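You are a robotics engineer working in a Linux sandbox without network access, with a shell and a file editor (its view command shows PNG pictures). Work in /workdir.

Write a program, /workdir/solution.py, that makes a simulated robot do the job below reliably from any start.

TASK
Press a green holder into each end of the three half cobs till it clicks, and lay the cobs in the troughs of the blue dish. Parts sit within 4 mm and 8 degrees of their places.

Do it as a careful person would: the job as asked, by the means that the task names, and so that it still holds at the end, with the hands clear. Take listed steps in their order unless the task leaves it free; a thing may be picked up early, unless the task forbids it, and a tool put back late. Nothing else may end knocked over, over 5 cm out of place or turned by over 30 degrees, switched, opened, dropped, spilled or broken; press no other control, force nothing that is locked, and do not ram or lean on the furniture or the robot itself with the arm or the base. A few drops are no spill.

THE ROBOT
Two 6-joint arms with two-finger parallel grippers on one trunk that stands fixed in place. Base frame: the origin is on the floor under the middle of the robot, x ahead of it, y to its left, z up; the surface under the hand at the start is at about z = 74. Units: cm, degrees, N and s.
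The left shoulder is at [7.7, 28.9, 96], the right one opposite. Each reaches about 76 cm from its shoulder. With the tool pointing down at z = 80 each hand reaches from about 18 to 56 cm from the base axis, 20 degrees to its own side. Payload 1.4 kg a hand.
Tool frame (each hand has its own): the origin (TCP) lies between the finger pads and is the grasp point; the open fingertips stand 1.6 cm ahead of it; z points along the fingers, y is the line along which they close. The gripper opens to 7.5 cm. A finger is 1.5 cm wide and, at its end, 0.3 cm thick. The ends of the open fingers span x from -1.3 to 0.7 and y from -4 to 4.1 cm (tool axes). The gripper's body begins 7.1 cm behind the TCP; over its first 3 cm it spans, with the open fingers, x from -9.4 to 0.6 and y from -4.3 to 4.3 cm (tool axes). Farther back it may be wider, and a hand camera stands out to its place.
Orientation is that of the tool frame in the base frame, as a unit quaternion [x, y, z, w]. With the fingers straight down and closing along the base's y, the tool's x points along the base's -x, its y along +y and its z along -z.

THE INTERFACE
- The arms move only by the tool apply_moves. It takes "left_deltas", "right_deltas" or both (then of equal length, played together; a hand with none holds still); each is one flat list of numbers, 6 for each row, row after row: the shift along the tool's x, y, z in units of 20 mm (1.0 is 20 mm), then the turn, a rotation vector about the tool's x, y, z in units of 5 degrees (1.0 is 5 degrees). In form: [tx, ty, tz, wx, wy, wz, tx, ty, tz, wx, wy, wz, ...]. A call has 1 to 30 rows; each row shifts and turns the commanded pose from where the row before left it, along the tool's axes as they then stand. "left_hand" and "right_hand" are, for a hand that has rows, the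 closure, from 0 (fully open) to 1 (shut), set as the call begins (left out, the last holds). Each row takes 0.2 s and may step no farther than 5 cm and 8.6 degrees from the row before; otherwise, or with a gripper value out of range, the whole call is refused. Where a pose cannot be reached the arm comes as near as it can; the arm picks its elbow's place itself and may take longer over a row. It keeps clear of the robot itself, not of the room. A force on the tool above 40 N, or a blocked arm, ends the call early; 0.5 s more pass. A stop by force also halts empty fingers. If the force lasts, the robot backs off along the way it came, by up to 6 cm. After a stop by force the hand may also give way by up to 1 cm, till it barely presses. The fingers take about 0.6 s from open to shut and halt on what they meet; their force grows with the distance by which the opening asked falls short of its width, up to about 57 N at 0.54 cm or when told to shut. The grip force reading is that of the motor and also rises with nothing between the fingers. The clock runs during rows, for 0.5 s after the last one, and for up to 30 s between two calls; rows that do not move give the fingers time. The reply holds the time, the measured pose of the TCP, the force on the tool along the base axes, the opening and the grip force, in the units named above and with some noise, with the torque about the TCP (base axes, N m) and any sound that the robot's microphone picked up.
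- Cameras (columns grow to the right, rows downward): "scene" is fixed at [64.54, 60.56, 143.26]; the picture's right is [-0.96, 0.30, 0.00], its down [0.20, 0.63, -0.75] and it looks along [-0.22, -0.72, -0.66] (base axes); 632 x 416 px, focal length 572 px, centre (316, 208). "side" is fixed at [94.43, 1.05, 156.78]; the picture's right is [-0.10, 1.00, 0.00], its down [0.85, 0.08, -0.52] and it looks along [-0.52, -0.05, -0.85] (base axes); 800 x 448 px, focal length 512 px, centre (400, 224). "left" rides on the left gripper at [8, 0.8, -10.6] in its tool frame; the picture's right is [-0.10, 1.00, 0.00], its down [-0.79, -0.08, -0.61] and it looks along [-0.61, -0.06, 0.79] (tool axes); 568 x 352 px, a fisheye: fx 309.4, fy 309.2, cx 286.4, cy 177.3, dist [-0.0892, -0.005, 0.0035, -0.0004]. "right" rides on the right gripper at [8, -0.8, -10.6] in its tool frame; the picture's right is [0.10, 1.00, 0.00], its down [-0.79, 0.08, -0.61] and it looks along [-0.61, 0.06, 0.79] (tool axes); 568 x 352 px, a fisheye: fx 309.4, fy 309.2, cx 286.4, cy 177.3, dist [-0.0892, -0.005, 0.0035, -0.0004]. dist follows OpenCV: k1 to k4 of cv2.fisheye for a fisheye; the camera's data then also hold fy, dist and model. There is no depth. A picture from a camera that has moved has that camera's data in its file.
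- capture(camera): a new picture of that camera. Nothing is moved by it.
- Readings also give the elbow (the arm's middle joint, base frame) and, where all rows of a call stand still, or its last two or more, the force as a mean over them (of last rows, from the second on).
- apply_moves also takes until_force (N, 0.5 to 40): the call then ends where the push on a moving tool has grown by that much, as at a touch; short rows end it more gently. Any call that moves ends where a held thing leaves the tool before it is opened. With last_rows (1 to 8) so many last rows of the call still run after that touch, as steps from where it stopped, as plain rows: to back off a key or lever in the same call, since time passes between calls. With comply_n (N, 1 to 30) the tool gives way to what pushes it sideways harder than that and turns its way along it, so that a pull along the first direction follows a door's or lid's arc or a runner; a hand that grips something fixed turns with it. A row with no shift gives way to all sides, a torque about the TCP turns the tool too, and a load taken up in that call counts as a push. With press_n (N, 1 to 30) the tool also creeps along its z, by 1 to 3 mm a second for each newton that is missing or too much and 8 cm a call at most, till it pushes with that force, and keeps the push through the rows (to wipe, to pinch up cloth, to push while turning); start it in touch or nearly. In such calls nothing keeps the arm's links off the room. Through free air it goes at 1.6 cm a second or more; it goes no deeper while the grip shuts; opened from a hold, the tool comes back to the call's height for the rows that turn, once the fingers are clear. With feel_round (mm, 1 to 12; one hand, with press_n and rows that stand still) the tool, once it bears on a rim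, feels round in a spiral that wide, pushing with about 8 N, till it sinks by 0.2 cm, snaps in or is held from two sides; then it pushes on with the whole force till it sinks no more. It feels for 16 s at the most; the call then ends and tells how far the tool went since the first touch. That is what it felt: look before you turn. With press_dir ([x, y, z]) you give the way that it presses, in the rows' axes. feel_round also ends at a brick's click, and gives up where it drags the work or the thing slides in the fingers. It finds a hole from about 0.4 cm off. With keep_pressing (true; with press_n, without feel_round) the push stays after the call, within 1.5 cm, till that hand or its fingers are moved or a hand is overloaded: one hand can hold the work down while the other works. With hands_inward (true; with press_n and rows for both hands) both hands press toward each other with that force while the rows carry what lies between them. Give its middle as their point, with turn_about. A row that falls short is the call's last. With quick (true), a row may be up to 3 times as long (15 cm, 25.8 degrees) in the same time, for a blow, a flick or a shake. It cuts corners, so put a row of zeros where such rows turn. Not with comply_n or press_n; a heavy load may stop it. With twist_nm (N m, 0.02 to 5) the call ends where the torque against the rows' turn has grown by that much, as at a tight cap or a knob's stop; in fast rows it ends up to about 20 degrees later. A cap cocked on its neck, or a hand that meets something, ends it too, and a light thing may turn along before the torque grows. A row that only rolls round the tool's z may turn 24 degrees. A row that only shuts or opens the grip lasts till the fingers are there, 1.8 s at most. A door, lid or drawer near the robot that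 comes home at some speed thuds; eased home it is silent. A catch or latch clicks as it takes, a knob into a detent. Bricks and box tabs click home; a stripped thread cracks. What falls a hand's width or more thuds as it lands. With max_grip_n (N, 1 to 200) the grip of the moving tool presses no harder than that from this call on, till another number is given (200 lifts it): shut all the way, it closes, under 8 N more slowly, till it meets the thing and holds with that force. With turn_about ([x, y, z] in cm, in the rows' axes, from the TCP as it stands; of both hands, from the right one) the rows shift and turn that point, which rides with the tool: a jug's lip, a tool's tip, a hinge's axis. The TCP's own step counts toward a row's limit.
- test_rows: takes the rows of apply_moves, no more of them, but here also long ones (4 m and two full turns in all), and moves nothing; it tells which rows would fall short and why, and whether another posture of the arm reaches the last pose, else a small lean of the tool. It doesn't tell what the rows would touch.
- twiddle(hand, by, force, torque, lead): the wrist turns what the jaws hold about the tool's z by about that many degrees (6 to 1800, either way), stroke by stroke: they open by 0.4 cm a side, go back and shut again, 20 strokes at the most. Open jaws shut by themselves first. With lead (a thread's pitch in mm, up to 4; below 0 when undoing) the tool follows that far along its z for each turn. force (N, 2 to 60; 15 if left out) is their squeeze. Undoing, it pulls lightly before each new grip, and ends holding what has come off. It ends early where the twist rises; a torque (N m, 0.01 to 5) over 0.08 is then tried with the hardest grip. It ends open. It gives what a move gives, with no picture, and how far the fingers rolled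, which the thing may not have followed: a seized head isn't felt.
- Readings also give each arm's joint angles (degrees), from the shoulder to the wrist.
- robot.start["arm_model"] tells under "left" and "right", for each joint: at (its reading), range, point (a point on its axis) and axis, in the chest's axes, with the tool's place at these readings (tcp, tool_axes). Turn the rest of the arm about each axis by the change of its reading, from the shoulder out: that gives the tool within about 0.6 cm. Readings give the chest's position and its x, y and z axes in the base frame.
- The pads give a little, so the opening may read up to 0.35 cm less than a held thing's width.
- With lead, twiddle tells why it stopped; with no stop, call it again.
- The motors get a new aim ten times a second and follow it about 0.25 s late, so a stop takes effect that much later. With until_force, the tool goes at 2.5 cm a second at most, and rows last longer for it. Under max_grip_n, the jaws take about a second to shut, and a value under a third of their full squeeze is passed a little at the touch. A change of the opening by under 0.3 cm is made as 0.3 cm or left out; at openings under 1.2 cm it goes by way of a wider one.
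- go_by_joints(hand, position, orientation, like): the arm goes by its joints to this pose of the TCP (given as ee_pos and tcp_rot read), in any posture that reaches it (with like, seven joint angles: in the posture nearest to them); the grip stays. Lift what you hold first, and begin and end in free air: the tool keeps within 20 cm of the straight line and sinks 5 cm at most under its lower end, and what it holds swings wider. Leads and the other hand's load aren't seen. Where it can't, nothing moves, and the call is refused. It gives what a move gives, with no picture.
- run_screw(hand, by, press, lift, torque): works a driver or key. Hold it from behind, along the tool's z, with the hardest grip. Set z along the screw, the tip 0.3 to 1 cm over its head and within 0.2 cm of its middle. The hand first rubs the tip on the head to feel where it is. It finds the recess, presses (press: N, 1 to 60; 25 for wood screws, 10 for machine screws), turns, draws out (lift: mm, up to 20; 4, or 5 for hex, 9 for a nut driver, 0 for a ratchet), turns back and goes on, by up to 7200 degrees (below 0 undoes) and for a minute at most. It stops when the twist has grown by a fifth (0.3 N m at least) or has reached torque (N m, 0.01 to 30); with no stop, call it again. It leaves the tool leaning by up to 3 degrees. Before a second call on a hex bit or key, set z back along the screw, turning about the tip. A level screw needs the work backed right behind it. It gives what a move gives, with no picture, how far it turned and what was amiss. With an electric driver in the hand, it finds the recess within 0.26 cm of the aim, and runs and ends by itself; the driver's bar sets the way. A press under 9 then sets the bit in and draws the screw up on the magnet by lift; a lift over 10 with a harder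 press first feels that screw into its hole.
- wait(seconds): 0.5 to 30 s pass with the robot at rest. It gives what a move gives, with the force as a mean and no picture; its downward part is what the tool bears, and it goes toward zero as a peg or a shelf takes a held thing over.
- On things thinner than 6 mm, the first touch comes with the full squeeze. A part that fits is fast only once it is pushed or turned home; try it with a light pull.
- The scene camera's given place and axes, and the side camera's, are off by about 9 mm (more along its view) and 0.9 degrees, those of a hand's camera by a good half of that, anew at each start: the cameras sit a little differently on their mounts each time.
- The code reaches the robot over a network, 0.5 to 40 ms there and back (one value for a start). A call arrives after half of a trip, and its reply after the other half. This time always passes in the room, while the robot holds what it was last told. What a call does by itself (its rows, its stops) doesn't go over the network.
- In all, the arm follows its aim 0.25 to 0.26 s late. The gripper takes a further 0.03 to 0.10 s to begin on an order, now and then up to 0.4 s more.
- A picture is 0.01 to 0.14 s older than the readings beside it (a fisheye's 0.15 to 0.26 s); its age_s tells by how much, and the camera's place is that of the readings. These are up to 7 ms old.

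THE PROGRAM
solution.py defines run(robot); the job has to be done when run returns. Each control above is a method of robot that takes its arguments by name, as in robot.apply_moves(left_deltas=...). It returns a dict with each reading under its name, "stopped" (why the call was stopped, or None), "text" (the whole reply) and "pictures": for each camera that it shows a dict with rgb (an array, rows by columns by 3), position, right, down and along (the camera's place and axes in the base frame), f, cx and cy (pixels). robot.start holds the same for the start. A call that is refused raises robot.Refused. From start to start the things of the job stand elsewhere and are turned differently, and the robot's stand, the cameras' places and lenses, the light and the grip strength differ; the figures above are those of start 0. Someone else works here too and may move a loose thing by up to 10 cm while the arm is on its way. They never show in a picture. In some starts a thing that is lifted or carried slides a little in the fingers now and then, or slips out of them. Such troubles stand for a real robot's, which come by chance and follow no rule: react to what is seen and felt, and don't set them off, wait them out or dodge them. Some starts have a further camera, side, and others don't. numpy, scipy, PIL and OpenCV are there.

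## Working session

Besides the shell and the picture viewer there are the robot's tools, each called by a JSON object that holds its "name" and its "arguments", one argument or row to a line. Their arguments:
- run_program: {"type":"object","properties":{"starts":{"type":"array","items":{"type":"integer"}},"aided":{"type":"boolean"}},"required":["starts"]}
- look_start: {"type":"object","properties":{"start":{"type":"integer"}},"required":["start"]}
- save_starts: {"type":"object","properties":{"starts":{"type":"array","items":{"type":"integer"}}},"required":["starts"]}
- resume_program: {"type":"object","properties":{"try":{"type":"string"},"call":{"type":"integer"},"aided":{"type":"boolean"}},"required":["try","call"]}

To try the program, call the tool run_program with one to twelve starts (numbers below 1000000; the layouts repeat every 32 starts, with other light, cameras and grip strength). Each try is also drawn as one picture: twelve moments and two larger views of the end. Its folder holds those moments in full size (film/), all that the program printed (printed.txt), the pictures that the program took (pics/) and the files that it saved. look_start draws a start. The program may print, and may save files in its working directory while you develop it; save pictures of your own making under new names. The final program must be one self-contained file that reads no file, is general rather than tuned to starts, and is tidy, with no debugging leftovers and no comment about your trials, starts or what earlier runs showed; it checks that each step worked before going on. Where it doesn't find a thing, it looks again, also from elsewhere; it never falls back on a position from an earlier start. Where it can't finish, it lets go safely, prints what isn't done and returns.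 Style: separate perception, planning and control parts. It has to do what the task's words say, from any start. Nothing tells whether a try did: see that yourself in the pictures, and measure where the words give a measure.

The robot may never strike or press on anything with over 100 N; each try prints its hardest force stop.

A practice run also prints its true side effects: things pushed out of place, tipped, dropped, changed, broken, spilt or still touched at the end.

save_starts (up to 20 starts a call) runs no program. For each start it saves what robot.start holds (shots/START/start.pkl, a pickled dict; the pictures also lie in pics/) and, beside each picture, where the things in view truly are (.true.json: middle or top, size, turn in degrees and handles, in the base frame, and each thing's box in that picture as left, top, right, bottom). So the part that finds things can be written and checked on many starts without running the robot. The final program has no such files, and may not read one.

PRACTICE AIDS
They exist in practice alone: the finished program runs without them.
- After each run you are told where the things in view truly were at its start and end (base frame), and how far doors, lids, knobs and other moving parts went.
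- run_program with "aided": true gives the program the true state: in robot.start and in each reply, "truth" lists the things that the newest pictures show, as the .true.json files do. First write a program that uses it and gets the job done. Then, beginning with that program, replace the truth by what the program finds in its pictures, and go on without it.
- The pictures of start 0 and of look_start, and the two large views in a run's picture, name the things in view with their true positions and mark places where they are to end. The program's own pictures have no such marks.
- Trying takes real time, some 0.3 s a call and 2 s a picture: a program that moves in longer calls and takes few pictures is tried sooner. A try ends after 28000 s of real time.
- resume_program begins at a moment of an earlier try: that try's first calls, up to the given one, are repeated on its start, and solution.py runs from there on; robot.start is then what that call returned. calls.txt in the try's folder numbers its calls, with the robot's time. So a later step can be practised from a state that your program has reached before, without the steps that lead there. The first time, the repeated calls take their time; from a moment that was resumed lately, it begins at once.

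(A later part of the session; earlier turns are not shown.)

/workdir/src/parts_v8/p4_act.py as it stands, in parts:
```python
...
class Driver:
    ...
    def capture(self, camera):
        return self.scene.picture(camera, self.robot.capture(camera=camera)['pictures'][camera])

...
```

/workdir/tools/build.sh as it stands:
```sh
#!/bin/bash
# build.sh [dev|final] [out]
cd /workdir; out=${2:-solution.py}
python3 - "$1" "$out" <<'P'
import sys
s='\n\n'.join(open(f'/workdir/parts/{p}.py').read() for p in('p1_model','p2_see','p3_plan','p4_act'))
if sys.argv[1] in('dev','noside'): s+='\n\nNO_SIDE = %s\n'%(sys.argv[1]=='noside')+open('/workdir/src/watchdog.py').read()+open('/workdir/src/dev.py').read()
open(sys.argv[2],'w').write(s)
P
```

View /tmp/m4.png

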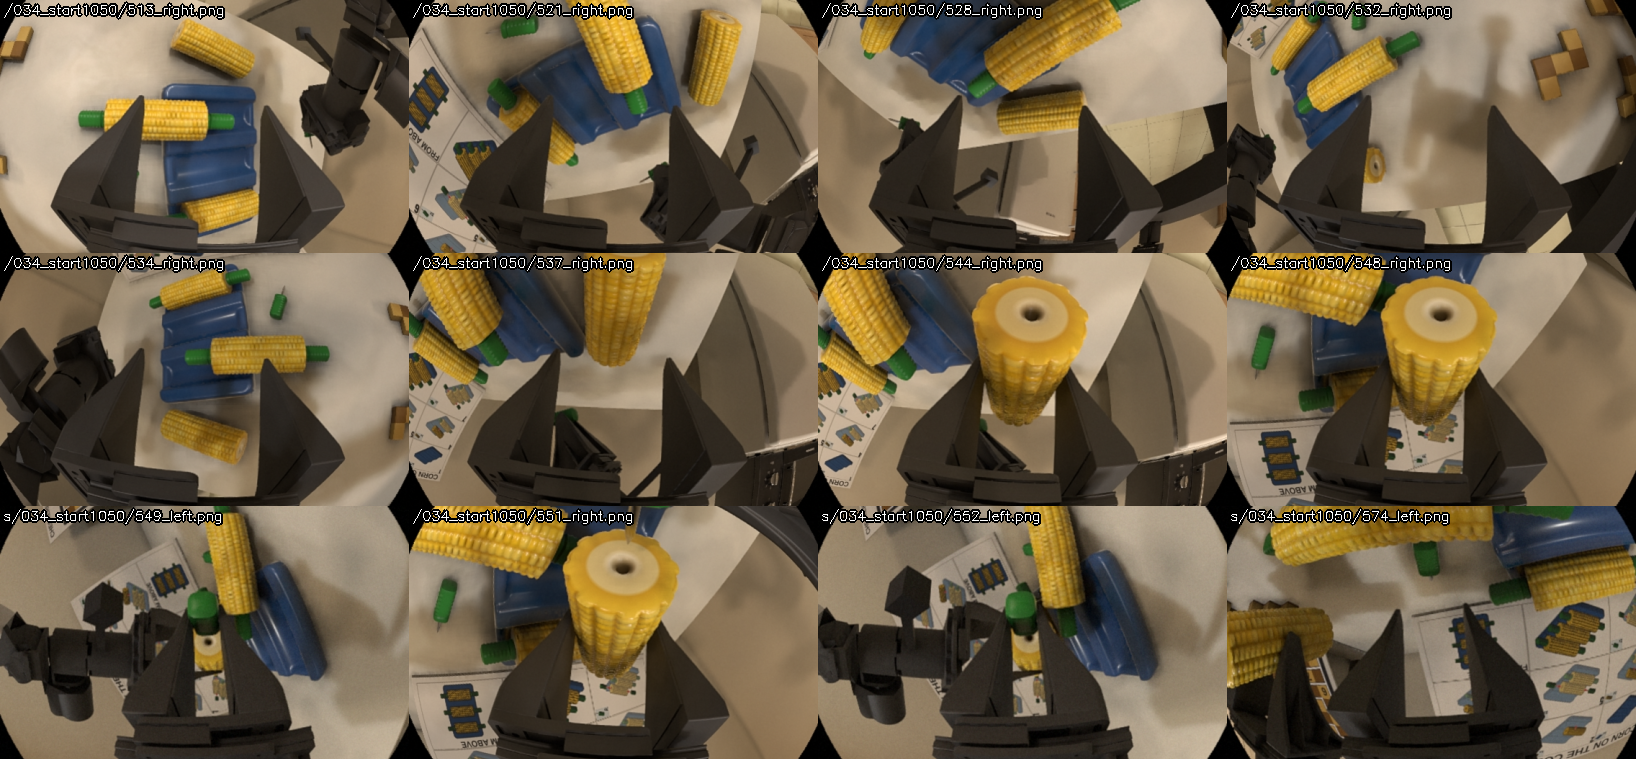

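```bash
cd /workdir && cp solution.py src/final_run034.py && cp -r parts src/parts_v9 && tools/build.sh dev && cat parts/p1_model.py | sed -n 95,367p; cat tools/replay.py; cat tools/shadow.py
```

```text
class Solid:
    """A convex body round some balls (x, y, z, radius), bounded by planes of fixed directions."""

    def __init__(self, balls):
        self.balls = np.array(balls, float)
        centres, radii = self.balls[:, :3], self.balls[:, 3:]
        self.bounds = (centres @ FACES.T + radii).max(0)
        self.low, self.high = (centres - radii).min(0), (centres + radii).max(0)


def box(xs, ys, zs):
    return Solid(grid(xs, ys, zs, [0]))


def clearance(balls, bodies):
    """Least gap (up to FAR) of each set of balls (..., n, 4) from some (solid, pose) pairs."""
    flat = balls.reshape(-1, 4)
    gaps = np.full(len(flat), FAR)
    for solid, pose in bodies:
        local = (flat[:, :3] - pose[:3, 3]) @ pose[:3, :3]
        out = np.maximum(local - solid.high, solid.low - local)
        near = np.flatnonzero(np.maximum(np.maximum(out[:, 0], out[:, 1]), out[:, 2]) - flat[:, 3] < gaps)
        exact = (local[near] @ FACES.T - solid.bounds).max(1) - flat[near, 3]
        gaps[near] = np.minimum(gaps[near], exact)
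    return gaps.reshape(balls.shape[:-1]).min(-1)


def hidden(eye, points, bodies, margin):
    """Which points lie behind one of the bodies, grown by a margin, as seen from the eye."""
    covered = np.zeros(len(points), bool)
    rays = points - eye
    aims = unit(rays)
    for solid, pose in bodies:
        centre = pose[:3, :3] @ (solid.low + solid.high) / 2 + pose[:3, 3] - eye
        size = np.linalg.norm(solid.high - solid.low) / 2 + 2 * margin
        near = np.flatnonzero(centre @ centre - np.maximum(aims @ centre, 0) ** 2 < size ** 2)
        normals = FACES @ pose[:3, :3].T
        room = solid.bounds + margin - normals @ (eye - pose[:3, 3])
        if near.size and room.min() < 0:
            rate = rays[near] @ normals.T + 1e-12
            enter = np.where(rate < 0, room / rate, 0).max(1)
            leave = np.where(rate > 0, room / rate, 1).min(1)
            covered[near] |= enter < np.minimum(leave, 1)
    return covered


def lathe(profile, sides, squareness=2):
    """Points on a round or rounded-square bar along x, from (x, radius) pairs."""
    angle = np.arange(sides) * 2 * np.pi / sides
    section = np.c_[np.cos(angle), np.sin(angle)]
    section /= np.linalg.norm(section, squareness, axis=1, keepdims=True)
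    return np.concatenate([np.c_[np.full(sides, x), radius * section] for x, radius in profile])


def slab(profile, half_size, corner):
    """Points on a plate with round corners, from (z, inset) pairs."""
    angle = np.radians(grid((0, 90, 180, 270), np.linspace(1, 89, 5)).sum(1))
    way = np.c_[np.cos(angle), np.sin(angle)]
    return np.concatenate([np.c_[np.sign(way) * (np.array(half_size) - corner) + way * (corner - inset),
                                 np.full(len(way), z)] for z, inset in profile])


@dataclass(eq=False)
class Kind:
    """A sort of thing.  Its frame lies in the middle of its coloured body, x along its axis."""
    name: str
    count: int
    weight: float
    half_size: tuple
    outline: np.ndarray
    solids: list


TABLE = 74.0
PIN_TIP = 4.0           # ahead of the middle of a holder's handle
PIN_DEPTH = 2.15        # of a seated pin in the cob
COB = Kind('cob', 3, 1.7, (5.5, 2.25, 2.25),
           lathe([(-5.43, 2.14), (-5.2, 2.21), (5.2, 2.21), (5.43, 2.14)], 32),
           [Solid([(x, 0, 0, 2.25) for x in (-3.2, -1.1, 1.1, 3.2)]
                  + [(*point, .5) for point in lathe([(-5, 1.75), (5, 1.75)], 8)])])
HOLDER = Kind('holder', 6, .1, (1.75, .9, .9),
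              lathe([(-1.77, .68), (-1.57, .86), (1.6, .88), (1.71, .83)], 24, 3.3),
              [Solid(grid((-1.3, 0, 1.25), (-.4, .4), (-.4, .4), [.5])),
               Solid([(x, 0, 0, .2) for x in (2.2, 3, PIN_TIP - .2)])])
DISH = Kind('dish', 1, 0, (7.2, 10.8, 1.05),
            slab([(-.7, .38), (0, .12), (.7, .07), (1.05, .39)], (7.2, 10.77), 1.42),
            [box((-7.2, 7.2), (-10.8, 10.8), (-1.05, .75))])
TROUGH_PITCH = 6.55
TROUGHS = [shift(0, k * TROUGH_PITCH, 1.95) for k in (-1, 0, 1)]
SEATED = shift(PIN_DEPTH - PIN_TIP)     # a seated holder, from the mouth of its hole


def mouth(end):
    """Pose, in a cob's frame, of the hole in the end -1 or +1; its x points inward."""
    return rot(Z, np.pi * (end > 0)) @ shift(-COB.half_size[X])


FULL_OPENING = 7.5
TIP = np.array([.13, 0, 1.55])
FINGER_ROWS = [(1.4, -.2, .47, .15, 2), (.6, -.9, .4, .22, 3), (-.4, -1.8, .3, .32, 3), (-1.8, -3, .17, .45, 4),
               (-3.5, -4.4, 0, .62, 4), (-5.1, -5.8, -.3, .9, 4), (-6.7, -8.2, -.6, 1.2, 4)]


def finger(side, rows):
    """A stretch of a shut finger, from rows of balls (z, first x, last x, radius, count)."""
    return Solid([(x, side * r, z, r) for z, first, last, r, n in rows for x in np.linspace(first, last, n)])


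FINGERS = [(side, finger(side, rows)) for side in (-1, 1) for rows in (FINGER_ROWS[:5], FINGER_ROWS[4:])]
TORSO = [(box(*sides), np.eye(4)) for sides in (((-6, 18), (-44, 44), (81, 86)), ((-8, 8), (-10, 10), (0, 160)),
                                                ((0, 12), (25, 35), (86, 99)), ((0, 12), (-35, -25), (86, 99)))]

UPPER_ARM, FOREARM, WRIST_LINK, TOOL = 26.4, np.array([-6, 0, 24.5]), 7.4, np.array([4.4, 0, 16.63])
ELBOW_STRAIGHT = np.arctan2(-FOREARM[X], FOREARM[Z])
JOINT_AXES = (Z, Y, Y, Y, X, Z)
JOINT_OFFSETS = [shift(), shift(2), shift(z=UPPER_ARM), shift(*FOREARM), shift(z=WRIST_LINK), shift()]
JOINT_LOW = np.array([-140 * DEG, -88 * DEG, ELBOW_STRAIGHT + 8 * DEG, -88 * DEG, -88 * DEG, -118 * DEG])
JOINT_HIGH = np.radians([140, 118, 170, 88, 88, 118])
STIFFNESS = np.array([80, 80, 80, 10, 10, 10]) * 100.0      # servos, N cm per radian
FLEX_SHARE = .06                                            # what the links add to a servo's give, unread
WEIGHTS = [(1, (0, 0, 13.2), 9.8), (2, (-3, 0, 12.2), 11.8), (4, (0, 0, 0), 3.9), (6, (-3.5, 0, -10), 7.8)]
SAG = np.radians([0, .05, -.04, .6, .95, .5]) / 100         # unread bend per N cm of the arm's own weight


def link_frames(root, joints):
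    """The frames that follow each joint, and last the tool's."""
    frames = [root]
    for k, (offset, axis) in enumerate(zip(JOINT_OFFSETS, JOINT_AXES)):
        frames.append(frames[-1] @ offset @ rot(axis, joints[..., k]))
    return frames[1:] + [frames[-1] @ shift(*TOOL)]


def joint_twists(frames):
    """Base-frame twist (..., 6, joint) that turning each joint gives to what lies beyond it."""
    axes = np.stack([frame[..., :3, axis] for frame, axis in zip(frames, JOINT_AXES)], -1)
    points = np.stack([frame[..., :3, 3] for frame in frames[:6]], -1)
    return np.concatenate([np.cross(points, axes, axis=-2), axes], -2)


def joint_torques(frames, point, force):
    """Torques about the joints of a force at a point of the hand."""
    wrench = np.concatenate(np.broadcast_arrays(force, np.cross(point, force)), -1)
    return (wrench[..., None] * joint_twists(frames)).sum(-2)


def solve_joints(root, tool):
    """Joint angles for tool pose(s).  Out of reach, the elbow comes out beyond its range."""
    local = inverse(root) @ tool
    wrist = local[..., :3, 3] - local[..., :3, :3] @ TOOL
    azimuth = np.arctan2(wrist[..., Y], wrist[..., X])
    turn = rot(Z, -azimuth) @ local
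    pitch = np.arctan2(turn[..., 0, 2], turn[..., 2, 2]) % (2 * np.pi)
    out = np.hypot(wrist[..., X], wrist[..., Y]) - JOINT_OFFSETS[1][X, 3] - WRIST_LINK * np.sin(pitch)
    up = wrist[..., Z] - WRIST_LINK * np.cos(pitch)
    forearm = np.linalg.norm(FOREARM)
    cosine = (out ** 2 + up ** 2 - UPPER_ARM ** 2 - forearm ** 2) / (2 * UPPER_ARM * forearm)
    bend = np.where(cosine <= 1, np.arccos(np.clip(cosine, -1, 1)), -np.sqrt(np.abs(cosine - 1)))
    shoulder = np.arctan2(out, up) - np.arctan2(forearm * np.sin(bend), UPPER_ARM + forearm * np.cos(bend))
    elbow = bend + ELBOW_STRAIGHT
    return np.stack([azimuth, shoulder, elbow, pitch - shoulder - elbow, -np.arcsin(np.clip(turn[..., 1, 2], -1, 1)),
                     np.arctan2(turn[..., 1, 0], turn[..., 1, 1])], -1)


class Unknown:
    """Six numbers that the pictures refine: a pose, or one angle for each joint."""

    def __init__(self, value, slot):
        self.value = value
        self.slot = slice(6 * slot, 6 * slot + 6)

    def changed(self, step):
        return self.value + step if self.value.ndim == 1 else self.value @ from_step(step)


class Arm:
    """What is known of one arm.  'Joints' are true angles, 'readings' those that its motors report."""

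    def __init__(self, name, root, zero, play):
        self.name = name
        self.side = 1 if name == 'left' else -1
        self.nominal_root = shift(6, 30 * self.side, 96)
        self.root, self.zero, self.play = root, zero, play
        self.readings = np.zeros(6)
        self.opening = self.asked_opening = FULL_OPENING
        self.load = None
        self.links = [
            (1, Solid([(0, 0, z, 4.5) for z in np.linspace(14, UPPER_ARM, 3)])),
            (2, Solid([(-6, 0, z, 4.3) for z in np.linspace(0, FOREARM[Z], 5)])),
            (3, Solid([(0, 0, 0, 4.2), (-6.2, 0, WRIST_LINK, 4)])),
            (6, Solid([(-4.4, 0, z, 3.5) for z in (-11.5, -14, -17)] + [(-8, 0, -11.5, 1.8)])),
            (6, Solid(grid((-7.9, -4.4, -.9), (-2.8, 0, 2.8), [-8.6], [1.7]))),
            (6, Solid([(x, .085 * x * self.side, -11.2, .9) for x in (1, 2.7, 4.4, 6.1)])),
            (6, Solid([(8.7, .85 * self.side, -11.5, 1.9)]))]

    def error(self, angles):
        """True less read joint angles in a posture."""
        frames = link_frames(self.nominal_root, angles)
        torque = sum(joint_torques(frames, transform(frames[k], np.array([at]))[..., 0, :], -weight * UP)
                     * (np.arange(6) <= k) for k, at, weight in WEIGHTS)
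        return self.zero.value + self.play.value + SAG * torque

    def joints(self):
        return self.readings + self.error(self.readings)

    def frames(self, joints=None):
        return link_frames(self.root.value, self.joints() if joints is None else joints)

    def tool(self, joints=None):
        return self.frames(joints)[-1]

    def solve(self, tool):
        return solve_joints(self.root.value, tool)

    def holds(self):
        """Whether the fingers have been halted, and stand as wide as the load is."""
        width = 2 * self.load.kind.half_size[Y]
        return max(self.asked_opening + .12, .72 * width) < self.opening < width + .6

    def holds_by_tips(self):
        """Whether the load has slid so far that the fingers have closed in behind its widest part."""
        return self.opening < self.load.width - .04

    def slack(self, joints):
        """How far the tightest joint is from the end of its range; a nearly straight elbow has little to give."""
        angles = joints - self.zero.value
        bend = angles[..., 2] - ELBOW_STRAIGHT
        stretch = .56 * (bend * abs(bend) - (JOINT_LOW[2] - ELBOW_STRAIGHT) ** 2)
        return np.minimum(np.minimum(angles - JOINT_LOW, JOINT_HIGH - angles).min(-1), stretch)

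    def bodies(self, joints=None, opening=None):
        """The arm and its fingers as (solid, pose) pairs."""
        frames = self.frames(joints)
        half = np.asarray(self.opening if opening is None else opening) / 2
        return ([(solid, frames[k]) for k, solid in self.links]
                + [(solid, frames[-1] @ shift(y=side * half)) for side, solid in FINGERS])


class Thing:
    """A dish, cob or holder; its pose is in the base frame, or in the tool frame of the arm that holds it."""

    def __init__(self, kind, pose):
        self.kind, self.pose = kind, pose
        self.arm = None
        self.roll = np.eye(4)   # of a held thing: its pose, as it lay, from the upright one
        self.gripped = None     # of a held thing: its pose in the hand as the fingers shut
        self.width = 0.0        # of a held thing: the opening at which they halted
        self.presses = 0        # of a held thing: presses in a row with this grip that did not end in a click
        self.holders = {}       # of a cob: end -> pose of the holder that sits in it
        self.pin_votes = 0.0    # of a holder: evidence that the pin lies along +x
        self.pin_looks = 0      # of a holder: extra looks taken to tell that
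        self.misses = 0         # pictures in a row that did not show it in its place
        self.match = 0.0        # share of its outline that the last picture confirmed
        self.failures = 0       # steps with it that went wrong
        self.allowance = .4     # of a cob: how far off a trough it may seem to lie

    def place(self):
        return self.pose.value if self.arm is None else self.arm.tool() @ self.pose.value

    def parts(self):
        return [(self.kind, np.eye(4))] + [(HOLDER, local) for local in self.holders.values()]

    def bodies(self, place=None):
        place = self.place() if place is None else place
        return [(solid, place @ local) for kind, local in self.parts() for solid in kind.solids]


def balls_of(bodies):
    """The balls (..., n, 4) of (solid, pose) pairs whose poses may be stacked alike."""
    return np.concatenate([transform(pose, solid.balls) for solid, pose in bodies], -2)


"""Replays a recorded try through the code that made it (or other code), up to a call."""
import sys,pickle,runpy,io,contextlib,numpy as np,cv2
cv2.setNumThreads(1)
sys.path.insert(0,'/workdir/tools')
from montage import montage
np.set_printoptions(precision=2,suppress=True,linewidth=220)
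class Stop(BaseException): pass
def decode(d): return dict(d,pictures={c:dict(p,rgb=cv2.imdecode(p['rgb'],1)) for c,p in d['pictures'].items()})
def record(run): return pickle.load(open(f'/workdir/runs/{run}/rec.pkl','rb'))
class Replay:
    class Refused(Exception): pass
    def __init__(s,run,stop): s.log=record(run);s.start=decode(s.log[0][2]);s.n=0;s.stop=stop
    def __getattr__(s,name):
        def f(**k):
            if s.n>=min(s.stop,len(s.log)-1): raise Stop
            s.n+=1;assert s.log[s.n][0]==name,(s.n,name);return decode(s.log[s.n][2])
        return f
def replay(run,stop,code=None,hook=None):
    G={};f=code or f'/workdir/runs/{run}/solution.py';exec(compile(open(f).read(),f,'exec'),G);r=Replay(run,stop);job=G['Job'](r);job.shots={}
    cap=job.driver.capture
    def capture(c):
        p=cap(c);p.n=r.n;p.rgb=decode(r.log[r.n][2])['pictures'][c]['rgb'];p.truth=r.log[r.n][2].get('truth');job.shots[r.n]=p;return p
    job.driver.capture=capture
    if hook: hook(job,r,G)
    try: job.run()
    except Stop: pass
    return job,r,G
def draw(G,sc,p,S=2,crop=None):
    im=cv2.resize(np.ascontiguousarray((255*(p.rgb[...,::-1]/255.)**.7).astype(np.uint8)),None,fx=S,fy=S,interpolation=cv2.INTER_CUBIC);tf=G['transform']
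    _,tools=sc.place_robot(p)
    for thing,kind,place,slopes,screen in sc.marks(p,tools):
        c=p.contour(kind,place)
        if c is None: continue
        local,u,n,_=c;vis=p.within(u)&G['on_outline'](kind,local)&~G['hidden'](p.pose[:3,3],tf(place,local),screen,.12);off,ok=p.edges(kind,u,n,3)
        for a,v,o,k in zip(u,vis,off,ok):
            if v: cv2.circle(im,tuple(((a+.5)*S-.5).round().astype(int)),1,(255,0,255) if k and abs(o)<1.5 else (0,0,255),-1)
        for x in {'holder':[4],'cob':[-5.5,5.5]}.get(kind.name,[]): cv2.drawMarker(im,tuple(((p.pixels(tf(place,np.array([[x,0,0.]])))[0]+.5)*S-.5).clip(-9,9999).round().astype(int)),(255,255,0),0,7)
    return im if crop is None else im[crop[1]*S:crop[3]*S,crop[0]*S:crop[2]*S]
def shots(run,ns,S=2,crop=None,code=None):
    out=[]
    def hook(job,r,G):
        ob=job.scene.observe
        def observe(p):
            ob(p)
            if p.n in ns and p.n==r.n and p.n not in [o[0] for o in out]: out.append((p.n,draw(G,job.scene,p,S,crop)))
        job.scene.observe=observe
    res=replay(run,max(ns),code,hook);return [o[1] for o in out],res
"""Plays a tape on the present perception code, with variants forked off at the first lay."""
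import os
os.environ['OMP_NUM_THREADS']=os.environ['OPENBLAS_NUM_THREADS']='1'
import sys,pickle,copy,numpy as np,cv2
from replay import record,decode
from lib import load
load(('p1_model','p2_see','p3_plan'),globals())
class Shadow:
    def __init__(s,run):
        s.log=record(run);s.tape=pickle.load(open(f'/workdir/runs/{run}/tape.pkl','rb'));s.sc=Scene(decode(s.log[0][2]));s.P={};s.k=0
        s.T={t.pose.slot.start//6:t for t in s.sc.missing}
    def dec(s,a):
        k,v=a
        return s.T[v] if k=='T' else s.sc.arms[v=='right'] if k=='A' else globals()[v] if k=='K' else s.P[v] if k=='P' else [s.dec(x) for x in v] if k=='L' else v
    def step(s):
        name,n,args=s.tape[s.k];s.k+=1;a=[s.dec(x) for x in args]
        if name=='read': s.sc.read(s.log[n][2])
        elif name=='picture':
            s.P[n]=s.sc.picture(a[0],decode(s.log[n][2])['pictures'][a[0]]);s.truth=s.log[n][2].get('truth',[]);s.last=n
            for m in [m for m in s.P if m<n-150]: del s.P[m]
        elif name[0] not in '<>': getattr(s.sc,name)(*a)
        return name,n,a
    def rel(s,cob):
        D=[t for t in s.truth if t['name']=='corn dish'];C=[t for t in s.truth if t['name']=='half corn cob']
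        if not D or not C: return np.nan
        d=s.sc.dish.place();e=np.array(D[0]['centre'])-d[:3,3];c=min((np.array(t['centre'])-cob.place()[:3,3]-e for t in C),key=np.linalg.norm)
        return round(float(c@d[:3,0]),3) if np.linalg.norm(c)<1.5 else np.nan
```

{"name": "run_program", "arguments": {
  "starts": [1050,1035,1049],
  "aided": true
}}

```text
start 1050: the program ran to its end; ended at 1106 s after 712 calls; force stops 0; side effects: none; picture: runs/035_start1050/film.png
truly, at the start (base frame, cm): corn dish middle [60.7, 3.5, 75.0], turned -140.0 degrees; half corn cob middle [61.7, 26.1, 76.2], turned -155.0 degrees; half corn cob middle [48.4, 18.4, 76.2], turned -148.0 degrees; half corn cob middle [34.1, -2.4, 76.2], turned 44.0 degrees; corn holder middle [73.5, 22.1, 74.9], turned -102.0 degrees; corn holder middle [69.1, 16.1, 74.9], turned -24.0 degrees; corn holder middle [75.2, 9.8, 74.9], turned -146.0 degrees; corn holder middle [47.4, -5.4, 74.9], turned -30.0 degrees; corn holder middle [43.4, -19.8, 74.9], turned -5.0 degrees; corn holder middle [57.7, -10.9, 74.9], turned 88.0 degrees; crooked bamboo piece middle [26.7, -13.4, 75.0], turned -45.0 degrees; hooked bamboo piece middle [17.5, -16.8, 75.0], turned -131.0 degrees; tee bamboo piece middle [24.0, -25.2, 75.0], turned -47.0 degrees; zigzag bamboo piece middle [34.9, -22.8, 75.0], turned -133.0 degrees; thick bamboo piece middle [32.2, -33.3, 75.0], turned 41.0 degrees; iron frame middle [18.0, -40.7, 74.9], turned -135.0 degrees
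truly, at the end (base frame, cm): corn dish middle [60.6, 3.5, 75.0], turned -140.0 degrees; half corn cob middle [65.0, -1.5, 77.0], turned -140.0 degrees; half corn cob middle [60.7, 3.6, 76.9], turned 40.0 degrees; half corn cob middle [56.2, 8.3, 77.0], turned 40.0 degrees; corn holder middle [65.4, 7.6, 76.9], turned -50.0 degrees; corn holder middle [51.5, 4.3, 77.0], turned 130.0 degrees; corn holder middle [69.8, 2.5, 77.0], turned 130.0 degrees; corn holder middle [60.3, -5.5, 77.0], turned -50.0 degrees; corn holder middle [61.0, 12.4, 77.0], turned 130.0 degrees; corn holder middle [55.9, -0.4, 76.9], turned 130.0 degrees; thick bamboo piece middle [32.2, -33.3, 75.0], turned 41.0 degrees; zigzag bamboo piece middle [34.9, -22.8, 75.0], turned -133.0 degrees; tee bamboo piece middle [24.0, -25.2, 75.0], turned -47.0 degrees; crooked bamboo piece middle [26.7, -13.4, 75.0], turned -45.0 degrees; leaflet middle [33.7, -56.3, 87.3], turned -135.0 degrees; iron frame middle [18.0, -40.7, 74.9], turned -135.0 degrees
cpu 64 snaps 6 ['Trouble: stopped in row 7 (left hand): the held thing left the tool; t', 'Done.']

start 1035: the program ran to its end; ended at 691 s after 427 calls; force stops 0; side effects: none; picture: runs/035_start1035/film.png
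truly, at the start (base frame, cm): corn dish middle [50.0, -8.7, 75.0], turned -133.0 degrees; half corn cob middle [54.8, 15.9, 76.2], turned -127.0 degrees; half corn cob middle [39.3, 7.1, 76.2], turned 66.0 degrees; half corn cob middle [26.5, -3.8, 76.2], turned -118.0 degrees; corn holder middle [45.6, 15.8, 74.9], turned -137.0 degrees; corn holder middle [61.0, -1.0, 74.9], turned -90.0 degrees; corn holder middle [63.0, 9.4, 74.9], turned -153.0 degrees; corn holder middle [31.9, -12.4, 74.9], turned -34.0 degrees; corn holder middle [37.5, -18.1, 74.9], turned 0.0 degrees; corn holder middle [43.2, -27.1, 74.9], turned 79.0 degrees; crooked bamboo piece middle [16.1, -24.0, 75.0], turned -45.0 degrees; zigzag bamboo piece middle [24.3, -33.4, 75.0], turned -133.0 degrees; tee bamboo piece middle [13.4, -35.8, 75.0], turned -47.0 degrees; thick bamboo piece middle [21.6, -43.9, 75.0], turned 41.0 degrees; leaflet middle [65.5, -24.5, 87.3], turned -135.0 degrees
truly, at the end (base frame, cm): corn dish middle [50.0, -8.7, 75.0], turned -133.0 degrees; half corn cob middle [50.0, -8.8, 76.9], turned -134.0 degrees; half corn cob middle [54.8, -13.3, 76.9], turned 47.0 degrees; half corn cob middle [45.3, -4.1, 77.0], turned 47.0 degrees; corn holder middle [50.5, -17.8, 76.9], turned -43.0 degrees; corn holder middle [45.6, -13.2, 76.9], turned -44.0 degrees; corn holder middle [59.0, -8.7, 76.9], turned -43.0 degrees; corn holder middle [41.1, -8.7, 76.9], turned 137.0 degrees; corn holder middle [54.3, -4.3, 76.9], turned -44.0 degrees; corn holder middle [49.6, 0.4, 76.9], turned -43.0 degrees; zigzag bamboo piece middle [24.3, -33.4, 75.0], turned -133.0 degrees; thick bamboo piece middle [21.6, -43.9, 75.0], turned 41.0 degrees; crooked bamboo piece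 middle [16.1, -24.0, 75.0], turned -45.0 degrees; tee bamboo piece middle [13.4, -35.8, 75.0], turned -47.0 degrees; leaflet middle [65.5, -24.5, 87.3], turned -135.0 degrees; iron frame middle [7.4, -51.3, 74.9], turned -135.0 degrees
cpu 38 snaps 6 ['Done.']

start 1049: the program ran to its end; ended at 824 s after 514 calls; force stops 0; side effects: none; picture: runs/035_start1049/film.png
truly, at the start (base frame, cm): corn dish middle [55.4, -0.9, 75.0], turned -139.0 degrees; half corn cob middle [58.3, 25.3, 76.2], turned -160.0 degrees; half corn cob middle [44.0, 13.3, 76.2], turned -140.0 degrees; half corn cob middle [30.8, -1.8, 76.2], turned 9.0 degrees; corn holder middle [70.5, 14.4, 74.9], turned -111.0 degrees; corn holder middle [63.2, 13.1, 74.9], turned -53.0 degrees; corn holder middle [67.3, 6.3, 74.9], turned -167.0 degrees; corn holder middle [42.8, -9.1, 74.9], turned -19.0 degrees; corn holder middle [34.8, -17.7, 74.9], turned 5.0 degrees; corn holder middle [48.6, -12.6, 74.9], turned 53.0 degrees; crooked bamboo piece middle [23.1, -16.9, 75.0], turned -45.0 degrees; zigzag bamboo piece middle [31.3, -26.4, 75.0], turned -133.0 degrees; tee bamboo piece middle [20.5, -28.7, 75.0], turned -47.0 degrees; hooked bamboo piece middle [14.0, -20.4, 75.0], turned -131.0 degrees; thick bamboo piece middle [28.6, -36.8, 75.0], turned 41.0 degrees; iron frame middle [14.5, -44.2, 74.9], turned -135.0 degrees
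truly, at the end (base frame, cm): corn dish middle [55.4, -0.9, 75.0], turned -139.0 degrees; half corn cob middle [59.5, -6.0, 76.9], turned -139.0 degrees; half corn cob middle [55.4, -0.9, 76.9], turned -139.0 degrees; half corn cob middle [51.1, 4.2, 76.9], turned 41.0 degrees; corn holder middle [60.1, 3.1, 76.9], turned -49.0 degrees; corn holder middle [64.1, -1.9, 76.9], turned -49.0 degrees; corn holder middle [54.8, -10.1, 76.9], turned -49.0 degrees; corn holder middle [50.7, -4.9, 76.9], turned -49.0 degrees; corn holder middle [46.4, 0.2, 76.9], turned 131.0 degrees; corn holder middle [55.8, 8.2, 76.9], turned -49.0 degrees; zigzag bamboo piece middle [31.3, -26.4, 75.0], turned -133.0 degrees; thick bamboo piece middle [28.6, -36.8, 75.0], turned 41.0 degrees; tee bamboo piece middle [20.5, -28.7, 75.0], turned -47.0 degrees; crooked bamboo piece middle [23.1, -16.9, 75.0], turned -45.0 degrees; hooked bamboo piece middle [14.0, -20.4, 75.0], turned -131.0 degrees; leaflet middle [30.2, -59.9, 87.3], turned -135.0 degrees
cpu 60 snaps 6 ['Trouble: stopped in row 7 (left hand): the held thing left the tool; t', 'Done.']
```

```bash
cd /workdir && grep -v '^   \(push\|held\|!\)' runs/035_start1050/log.txt | cut -c1-170 | head -120; cat > solution.py <<'P'
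import pickle
def run(robot):
    for c in ('scene',):
        r = robot.capture(camera=c)
        for t in r['truth']:
            if 'corn' in t['name']: print({k: v for k, v in t.items() if k != 'box'})
P
```

```text
1 t0 survey
   things d10[61.  4.] c11[35. -2.] c12[49. 19.] c13[62. 26.] h14[49. -6.]v3.7 h15[70. 16.]v3.8 h16[58. -9.]v0.2 h17[75. 10.]v1.0 h18[ 45. -20.]v0.8 h19[74. 21.]v0.8 miss
42 t78 take L h15[70. 16.] slant-35/open3.6/sc-2.9
   lying 43 holder m0.97 v4.33  true-est [-0.34 -0.47  0.  ] 
   settle 45 6 [-0.09  0.04 -0.11] [-0.1 -0.1 -0.2  0.1 -0.2  0.1]
   attach [-0.36  2.03] t-35.5 w1.92 lean22 tip0.36
57 t102 carry L
   lying 64 holder m0.93 v4.45  true-est [-0.58 -0.34 -0.  ] 
65 t116 take L c13[62. 26.] slant30/open6.6/sc2.6
   lying 66 cob m1.00   true-est [-0.4  -0.38 -0.05] 
   attach [-0.55  0.17] t30.1 w4.45 lean-0 tip0.52
74 t134 carry L
   lying 84 cob m0.99   true-est [-0.58 -0.22  0.05] 
85 t153 rake h19[74. 21.]
   lying 87 holder m1.00 v1.09  true-est [-0.38 -0.37 -0.  ] 
   lying 97 holder m1.00 v1.11  true-est [-0.41 -0.32 -0.  ] 
98 t178 rake h17[75. 10.]
   lying 101 holder m0.93 v1.17  true-est [-0.48 -0.32 -0.  ] 
   lying 111 holder m1.00 v1.22  true-est [-0.54 -0.34 -0.  ] 
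112 t204 take R h18[ 45. -20.] slant0/open3.6/sc3.0
   lying 113 holder m1.00 v1.41  true-est [-0.57 -0.3  -0.  ] 
   attach [-0.05  0.66] t-0.3 w1.73 lean0 tip0.00
121 t218 carry R
   lying 129 holder m0.98 v1.65  true-est [-0.47 -0.36 -0.  ] 
130 t232 hunt
   things d10[61.  4.] c11[35. -2.] c12[49. 19.] h14[49. -6.]v4.6 h15[44.  5.]v4.4 h16[ 58. -10.]v1.3 h17[66. 16.]v1.6 h18[ 53. -13.]v2.1 h19[62. 23.]v1.7 c13[ 38. -14.] 
134 t232 take R h15[44.  5.] slant20/open4.0/sc3.2
   lying 135 holder m1.00 v4.40  true-est [-0.59 -0.32 -0.01] 
   attach [-0.48  0.98] t20.0 w1.71 lean0 tip0.04
145 t252 take L c11[35. -2.] slant15/open6.6/sc3.2
   lying 147 cob m0.99   true-est [-0.56 -0.24 -0.04] 
   attach [-0.21  0.7 ] t15.2 w4.46 lean-0 tip1.23
155 t271 press L R
181 t314 take R h18[ 53. -13.] slant13/open4.0/sc2.8
   lying 182 holder m1.00 v2.55  true-est [-0.52 -0.36  0.  ] 
   attach [-0.48  0.92] t13.0 w1.69 lean0 tip0.06
193 t333 press L R
219 t376 lay L
   lying 223 dish m0.57   true-est [-0.46 -0.31 -0.03] 
   lying 230 cob m0.75   true-est [-0.65 -0.33 -0.  ] misfit 0.12 0.9
231 t390 take R h14[49. -6.] slant-12/open3.6/sc2.7
   lying 233 holder m1.00 v5.73  true-est [-0.48 -0.26 -0.02] 
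   attach [-0.04  0.8 ] t-11.9 w1.75 lean1 tip0.06
242 t409 carry R
   lying 251 holder m0.98 v5.85  true-est [-0.55 -0.18 -0.  ] 
252 t426 take R c13[ 38. -14.] slant15/open6.6/sc3.2
   lying 253 cob m1.00   true-est [-0.63 -0.26  0.06] 
   attach [-0.18  0.67] t15.2 w4.45 lean0 tip1.21
260 t439 take L h14[42.  5.] slant20/open4.0/sc3.2
   lying 261 holder m1.00 v5.94  true-est [-0.5  -0.17 -0.01] 
   attach [-0.32  0.99] t20.2 w1.71 lean0 tip0.10
269 t453 press R L
295 t493 take L h17[66. 16.] slant40/open4.0/sc2.4
   lying 297 holder m1.00 v1.74  true-est [-0.48 -0.26 -0.  ] 
   attach [-0.02  1.21] t40.8 w1.71 lean-1 tip0.28
309 t516 press R L
416 t669 lay R
416 t669 set_aside R
416 t669 carry R
   lying 427 cob m1.00   true-est [-0.44 -0.39  0.05] misfit 20.31 63.9
428 t685 take R c13[43. -7.] slant42/open5.6/sc2.7
   lying 429 cob m0.99   true-est [-0.42 -0.5   0.04] misfit 20.25 63.7
   attach [-0.16  0.89] t42.1 w4.46 lean0 tip1.31
439 t699 lay R
   lying 443 dish m0.88   true-est [-0.47 -0.29 -0.05] 
   lying 456 cob m1.00   true-est [-0.47 -0.48 -0.  ] misfit 0.05 0.0
457 t722 take R h16[ 58. -10.] slant-12/open3.6/sc1.0
   lying 458 holder m0.98 v1.80  true-est [-0.47 -0.34 -0.01] 
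   settle 464 6 [0.24 0.08 0.02] [ 0.2 -0.7  1.3 -0.9  0.2  0.2]
   attach [0.18 1.11] t-12.6 w1.75 lean-13 tip0.26
473 t744 carry R
   lying 486 holder m1.00 v1.97  true-est [-0.47 -0.26 -0.  ] 
487 t761 take L h19[62. 23.] slant0/open3.6/sc1.3
   lying 488 holder m0.98 v2.05  true-est [-0.28 -0.42 -0.01] 
   attach [-0.04  1.18] t0.1 w1.73 lean13 tip0.39
496 t776 carry L
   lying 505 holder m0.98 v2.25  true-est [-0.37 -0.36 -0.  ] 
506 t795 take L c12[49. 19.] slant15/open6.6/sc3.2
   lying 507 cob m1.00   true-est [-0.35 -0.39 -0.06] 
   attach [-0.26  0.66] t14.9 w4.46 lean0 tip1.20
Trouble: stopped in row 7 (left hand): the held thing left the tool; the commanded pose is now the measured one
513 t808 recover
518 t810 take L c12[48. 19.] slant8/open6.6/sc3.2
   lying 520 cob m0.93   true-est [-0.29 -0.38  0.05] 
   attach [-0.37  0.46] t8.1 w4.46 lean-0 tip1.05
531 t827 take R h19[44.  4.] slant20/open4.0/sc3.2
   lying 534 holder m1.00 v2.28  true-est [-0.38 -0.51 -0.  ] 
   attach [-0.4   0.96] t20.1 w1.69 lean-0 tip0.03
542 t848 press L R
568 t889 take R h16[51. -9.] slant20/open4.0/sc3.0
   lying 570 holder m1.00 v2.32  true-est [-0.25 -0.25 -0.01] 
   attach [-0.47  0.98] t19.9 w1.71 lean1 tip0.05
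578 t909 press L R
607 t964 lay L
607 t964 set_aside L
607 t964 carry L
   lying 618 cob m0.96   true-est [-0.39 -0.01  0.05] misfit 21.90 19.6
619 t984 take R c12[39. -5.] slant36/open6.6/sc2.4
   lying 621 cob m0.97   true-est [-0.34 -0.34  0.05] misfit 21.72 19.5
   attach [-0.03  1.3 ] t-36.0 w4.46 lean-10 tip1.31
630 t1002 lay R
   lying 635 dish mnan   true-est [-0.18 -0.37 -0.06] 
   settle 637 7 [ 0.22  0.09 -0.03] [ 0.1 -1.   1.3 -1.3 -0.1 -0.1]
   settle 645 6 [ 0.17  0.13 -0.09] [ 0.2 -1.   1.3 -1.3 -0.   0. ]
   lying 654 cob m1.00   true-est [-0.23 -0.4  -0.1 ] misfit 0.18 1.4
655 t1036 take R c13[65. -1.] slant42/open5.6/sc0.7
   lying 656 cob m1.00   true-est [-0.25 -0.47  0.02] misfit 0.10 1.8
   settle 658 8 [0.2  0.16 0.23] [ 0.2 -1.   1.3 -0.9 -0.1  0.1]
   settle 667 8 [0.28 0.15 0.25] [ 0.  -1.   1.3 -1.2 -0.1 -0.1]
   attach [0.15 0.92] t42.5 w4.45 lean-0 tip2.26
678 t1063 lay R
   lying 682 dish m0.55   true-est [-0.38 -0.34 -0.08] 
   settle 684 8 [0.3  0.12 0.16] [-0.  -1.   1.3 -1.4 -0.2 -0.1]
   settle 693 6 [0.24 0.04 0.1 ] [-0.  -1.   1.3 -1.2 -0.2 -0.1]
   lying 702 cob m1.00   true-est [-0.25 -0.28 -0.  ] misfit 0.04 0.0
703 t1089 review
   fits 0.19 0.15 0.16
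Done.
```

{"name": "resume_program", "arguments": {
  "try": "034_start1050",
  "call": 394,
  "aided": true
}}

```text
start 1050: the program ran to its end; ended at 661 s after 1 calls; force stops 0; side effects: none; picture: runs/036_start1050/film.png
truly, at the start (base frame, cm): corn dish middle [60.7, 3.5, 75.0], turned -140.0 degrees; half corn cob middle [61.7, 26.1, 76.2], turned -155.0 degrees; half corn cob middle [48.4, 18.4, 76.2], turned -148.0 degrees; half corn cob middle [34.1, -2.4, 76.2], turned 44.0 degrees; corn holder middle [73.5, 22.1, 74.9], turned -102.0 degrees; corn holder middle [69.1, 16.1, 74.9], turned -24.0 degrees; corn holder middle [75.2, 9.8, 74.9], turned -146.0 degrees; corn holder middle [47.4, -5.4, 74.9], turned -30.0 degrees; corn holder middle [43.4, -19.8, 74.9], turned -5.0 degrees; corn holder middle [57.7, -10.9, 74.9], turned 88.0 degrees; crooked bamboo piece middle [26.7, -13.4, 75.0], turned -45.0 degrees; hooked bamboo piece middle [17.5, -16.8, 75.0], turned -131.0 degrees; tee bamboo piece middle [24.0, -25.2, 75.0], turned -47.0 degrees; zigzag bamboo piece middle [34.9, -22.8, 75.0], turned -133.0 degrees; thick bamboo piece middle [32.2, -33.3, 75.0], turned 41.0 degrees; iron frame middle [18.0, -40.7, 74.9], turned -135.0 degrees
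truly, at the end (base frame, cm): corn dish middle [60.6, 3.6, 75.0], turned -140.0 degrees; half corn cob middle [64.8, -1.5, 77.0], turned -141.0 degrees; half corn cob middle [43.9, 10.5, 76.3], turned -143.0 degrees; half corn cob middle [56.4, 8.8, 77.0], turned 40.0 degrees; corn holder middle [69.7, 2.4, 76.9], turned -51.0 degrees; corn holder middle [59.9, -5.4, 76.9], turned -52.0 degrees; corn holder middle [66.1, 15.8, 74.9], turned -147.0 degrees; corn holder middle [51.7, 4.7, 77.0], turned 130.0 degrees; corn holder middle [61.2, 12.8, 77.0], turned -50.0 degrees; corn holder middle [51.5, -9.5, 74.9], turned 120.0 degrees; zigzag bamboo piece middle [34.9, -22.8, 75.0], turned -133.0 degrees; crooked bamboo piece middle [26.7, -13.4, 75.0], turned -45.0 degrees; leaflet middle [76.1, -13.9, 87.3], turned -135.0 degrees; thick bamboo piece middle [32.2, -33.3, 75.0], turned 41.0 degrees; tee bamboo piece middle [24.0, -25.2, 75.0], turned -47.0 degrees; hooked bamboo piece middle [17.5, -16.8, 75.0], turned -131.0 degrees
{'name': 'corn dish', 'centre': [60.6, 3.6, 75.0], 'size': [14.4, 21.6, 2.1], 'yaw': -140.0, 'tilt': 0, 'foot_top_z': [74.0, 76.1]}
{'name': 'half corn cob', 'centre': [64.8, -1.5, 77.0], 'size': [11.0, 4.5, 4.5], 'yaw': -141.0, 'tilt': 2, 'foot_top_z': [74.6, 79.3]}
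{'name': 'half corn cob', 'centre': [43.9, 10.5, 76.3], 'size': [11.0, 4.5, 4.5], 'yaw': -143.0, 'tilt': 18, 'foot_top_z': [73.4, 79.1]}
{'name': 'half corn cob', 'centre': [56.4, 8.8, 77.0], 'size': [11.0, 4.5, 4.5], 'yaw': 40.0, 'tilt': 15, 'foot_top_z': [74.2, 79.7]}
{'name': 'corn holder', 'centre': [69.7, 2.4, 76.9], 'size': [1.8, 1.8, 5.8], 'yaw': -51.0, 'tilt': 90, 'foot_top_z': [76.0, 77.9]}
{'name': 'corn holder', 'centre': [59.9, -5.4, 76.9], 'size': [1.8, 1.8, 5.8], 'yaw': -52.0, 'tilt': 91, 'foot_top_z': [76.0, 77.9]}
{'name': 'corn holder', 'centre': [66.1, 15.8, 74.9], 'size': [1.8, 1.8, 5.8], 'yaw': -147.0, 'tilt': 90, 'foot_top_z': [74.0, 75.8]}
{'name': 'corn holder', 'centre': [51.7, 4.7, 77.0], 'size': [1.8, 1.8, 5.8], 'yaw': 130.0, 'tilt': 90, 'foot_top_z': [75.8, 78.1]}
{'name': 'corn holder', 'centre': [61.2, 12.8, 77.0], 'size': [1.8, 1.8, 5.8], 'yaw': -50.0, 'tilt': 90, 'foot_top_z': [75.8, 78.1]}
{'name': 'corn holder', 'centre': [51.5, -9.5, 74.9], 'size': [1.8, 1.8, 5.8], 'yaw': 120.0, 'tilt': 90, 'foot_top_z': [74.0, 75.8]}
```

{"name": "resume_program", "arguments": {
  "try": "034_start1050",
  "call": 458,
  "aided": true
}}

```text
start 1050: the program ran to its end; ended at 812 s after 1 calls; force stops 0; side effects: cob holder2 is still touched; picture: runs/037_start1050/film.png
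truly, at the start (base frame, cm): corn dish middle [60.7, 3.5, 75.0], turned -140.0 degrees; half corn cob middle [61.7, 26.1, 76.2], turned -155.0 degrees; half corn cob middle [48.4, 18.4, 76.2], turned -148.0 degrees; half corn cob middle [34.1, -2.4, 76.2], turned 44.0 degrees; corn holder middle [73.5, 22.1, 74.9], turned -102.0 degrees; corn holder middle [69.1, 16.1, 74.9], turned -24.0 degrees; corn holder middle [75.2, 9.8, 74.9], turned -146.0 degrees; corn holder middle [47.4, -5.4, 74.9], turned -30.0 degrees; corn holder middle [43.4, -19.8, 74.9], turned -5.0 degrees; corn holder middle [57.7, -10.9, 74.9], turned 88.0 degrees; crooked bamboo piece middle [26.7, -13.4, 75.0], turned -45.0 degrees; hooked bamboo piece middle [17.5, -16.8, 75.0], turned -131.0 degrees; tee bamboo piece middle [24.0, -25.2, 75.0], turned -47.0 degrees; zigzag bamboo piece middle [34.9, -22.8, 75.0], turned -133.0 degrees; thick bamboo piece middle [32.2, -33.3, 75.0], turned 41.0 degrees; iron frame middle [18.0, -40.7, 74.9], turned -135.0 degrees
truly, at the end (base frame, cm): corn dish middle [57.0, 1.9, 75.0], turned -124.0 degrees; half corn cob middle [62.5, -1.9, 76.9], turned -125.0 degrees; half corn cob middle [43.9, 10.5, 76.3], turned -143.0 degrees; half corn cob middle [46.8, -1.8, 77.3], turned 52.0 degrees; corn holder middle [66.1, 3.2, 76.9], turned -35.0 degrees; corn holder middle [58.9, -7.0, 76.9], turned -35.0 degrees; corn holder middle [63.6, 17.6, 79.4], turned 40.0 degrees; corn holder middle [43.1, -6.6, 75.8], turned 147.0 degrees; corn holder middle [50.4, 3.0, 78.8], turned -34.0 degrees; corn holder middle [51.5, -9.5, 74.9], turned 120.0 degrees; crooked bamboo piece middle [26.7, -13.4, 75.0], turned -45.0 degrees; zigzag bamboo piece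 middle [34.9, -22.8, 75.0], turned -133.0 degrees; hooked bamboo piece middle [17.5, -16.8, 75.0], turned -131.0 degrees; thick bamboo piece middle [32.2, -33.3, 75.0], turned 41.0 degrees; leaflet middle [76.1, -13.9, 87.3], turned -135.0 degrees; iron frame middle [18.0, -40.7, 74.9], turned -135.0 degrees
{'name': 'corn dish', 'centre': [57.0, 1.9, 75.0], 'size': [14.4, 21.6, 2.1], 'yaw': -124.0, 'tilt': 0, 'foot_top_z': [74.0, 76.1]}
{'name': 'half corn cob', 'centre': [62.5, -1.9, 76.9], 'size': [11.0, 4.5, 4.5], 'yaw': -125.0, 'tilt': 0, 'foot_top_z': [74.7, 79.2]}
{'name': 'half corn cob', 'centre': [43.9, 10.5, 76.3], 'size': [11.0, 4.5, 4.5], 'yaw': -143.0, 'tilt': 18, 'foot_top_z': [73.4, 79.1]}
{'name': 'half corn cob', 'centre': [46.8, -1.8, 77.3], 'size': [11.0, 4.5, 4.5], 'yaw': 52.0, 'tilt': 23, 'foot_top_z': [73.3, 81.4]}
{'name': 'corn holder', 'centre': [66.1, 3.2, 76.9], 'size': [1.8, 1.8, 5.8], 'yaw': -35.0, 'tilt': 90, 'foot_top_z': [76.0, 77.9]}
{'name': 'corn holder', 'centre': [58.9, -7.0, 76.9], 'size': [1.8, 1.8, 5.8], 'yaw': -35.0, 'tilt': 90, 'foot_top_z': [76.0, 77.9]}
{'name': 'corn holder', 'centre': [63.6, 17.6, 79.4], 'size': [1.8, 1.8, 5.8], 'yaw': 40.0, 'tilt': 101, 'foot_top_z': [77.6, 81.1]}
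{'name': 'corn holder', 'centre': [43.1, -6.6, 75.8], 'size': [1.8, 1.8, 5.8], 'yaw': 147.0, 'tilt': 104, 'foot_top_z': [74.0, 77.7]}
{'name': 'corn holder', 'centre': [50.4, 3.0, 78.8], 'size': [1.8, 1.8, 5.8], 'yaw': -34.0, 'tilt': 76, 'foot_top_z': [77.1, 80.5]}
{'name': 'corn holder', 'centre': [51.5, -9.5, 74.9], 'size': [1.8, 1.8, 5.8], 'yaw': 120.0, 'tilt': 90, 'foot_top_z': [74.0, 75.8]}
```

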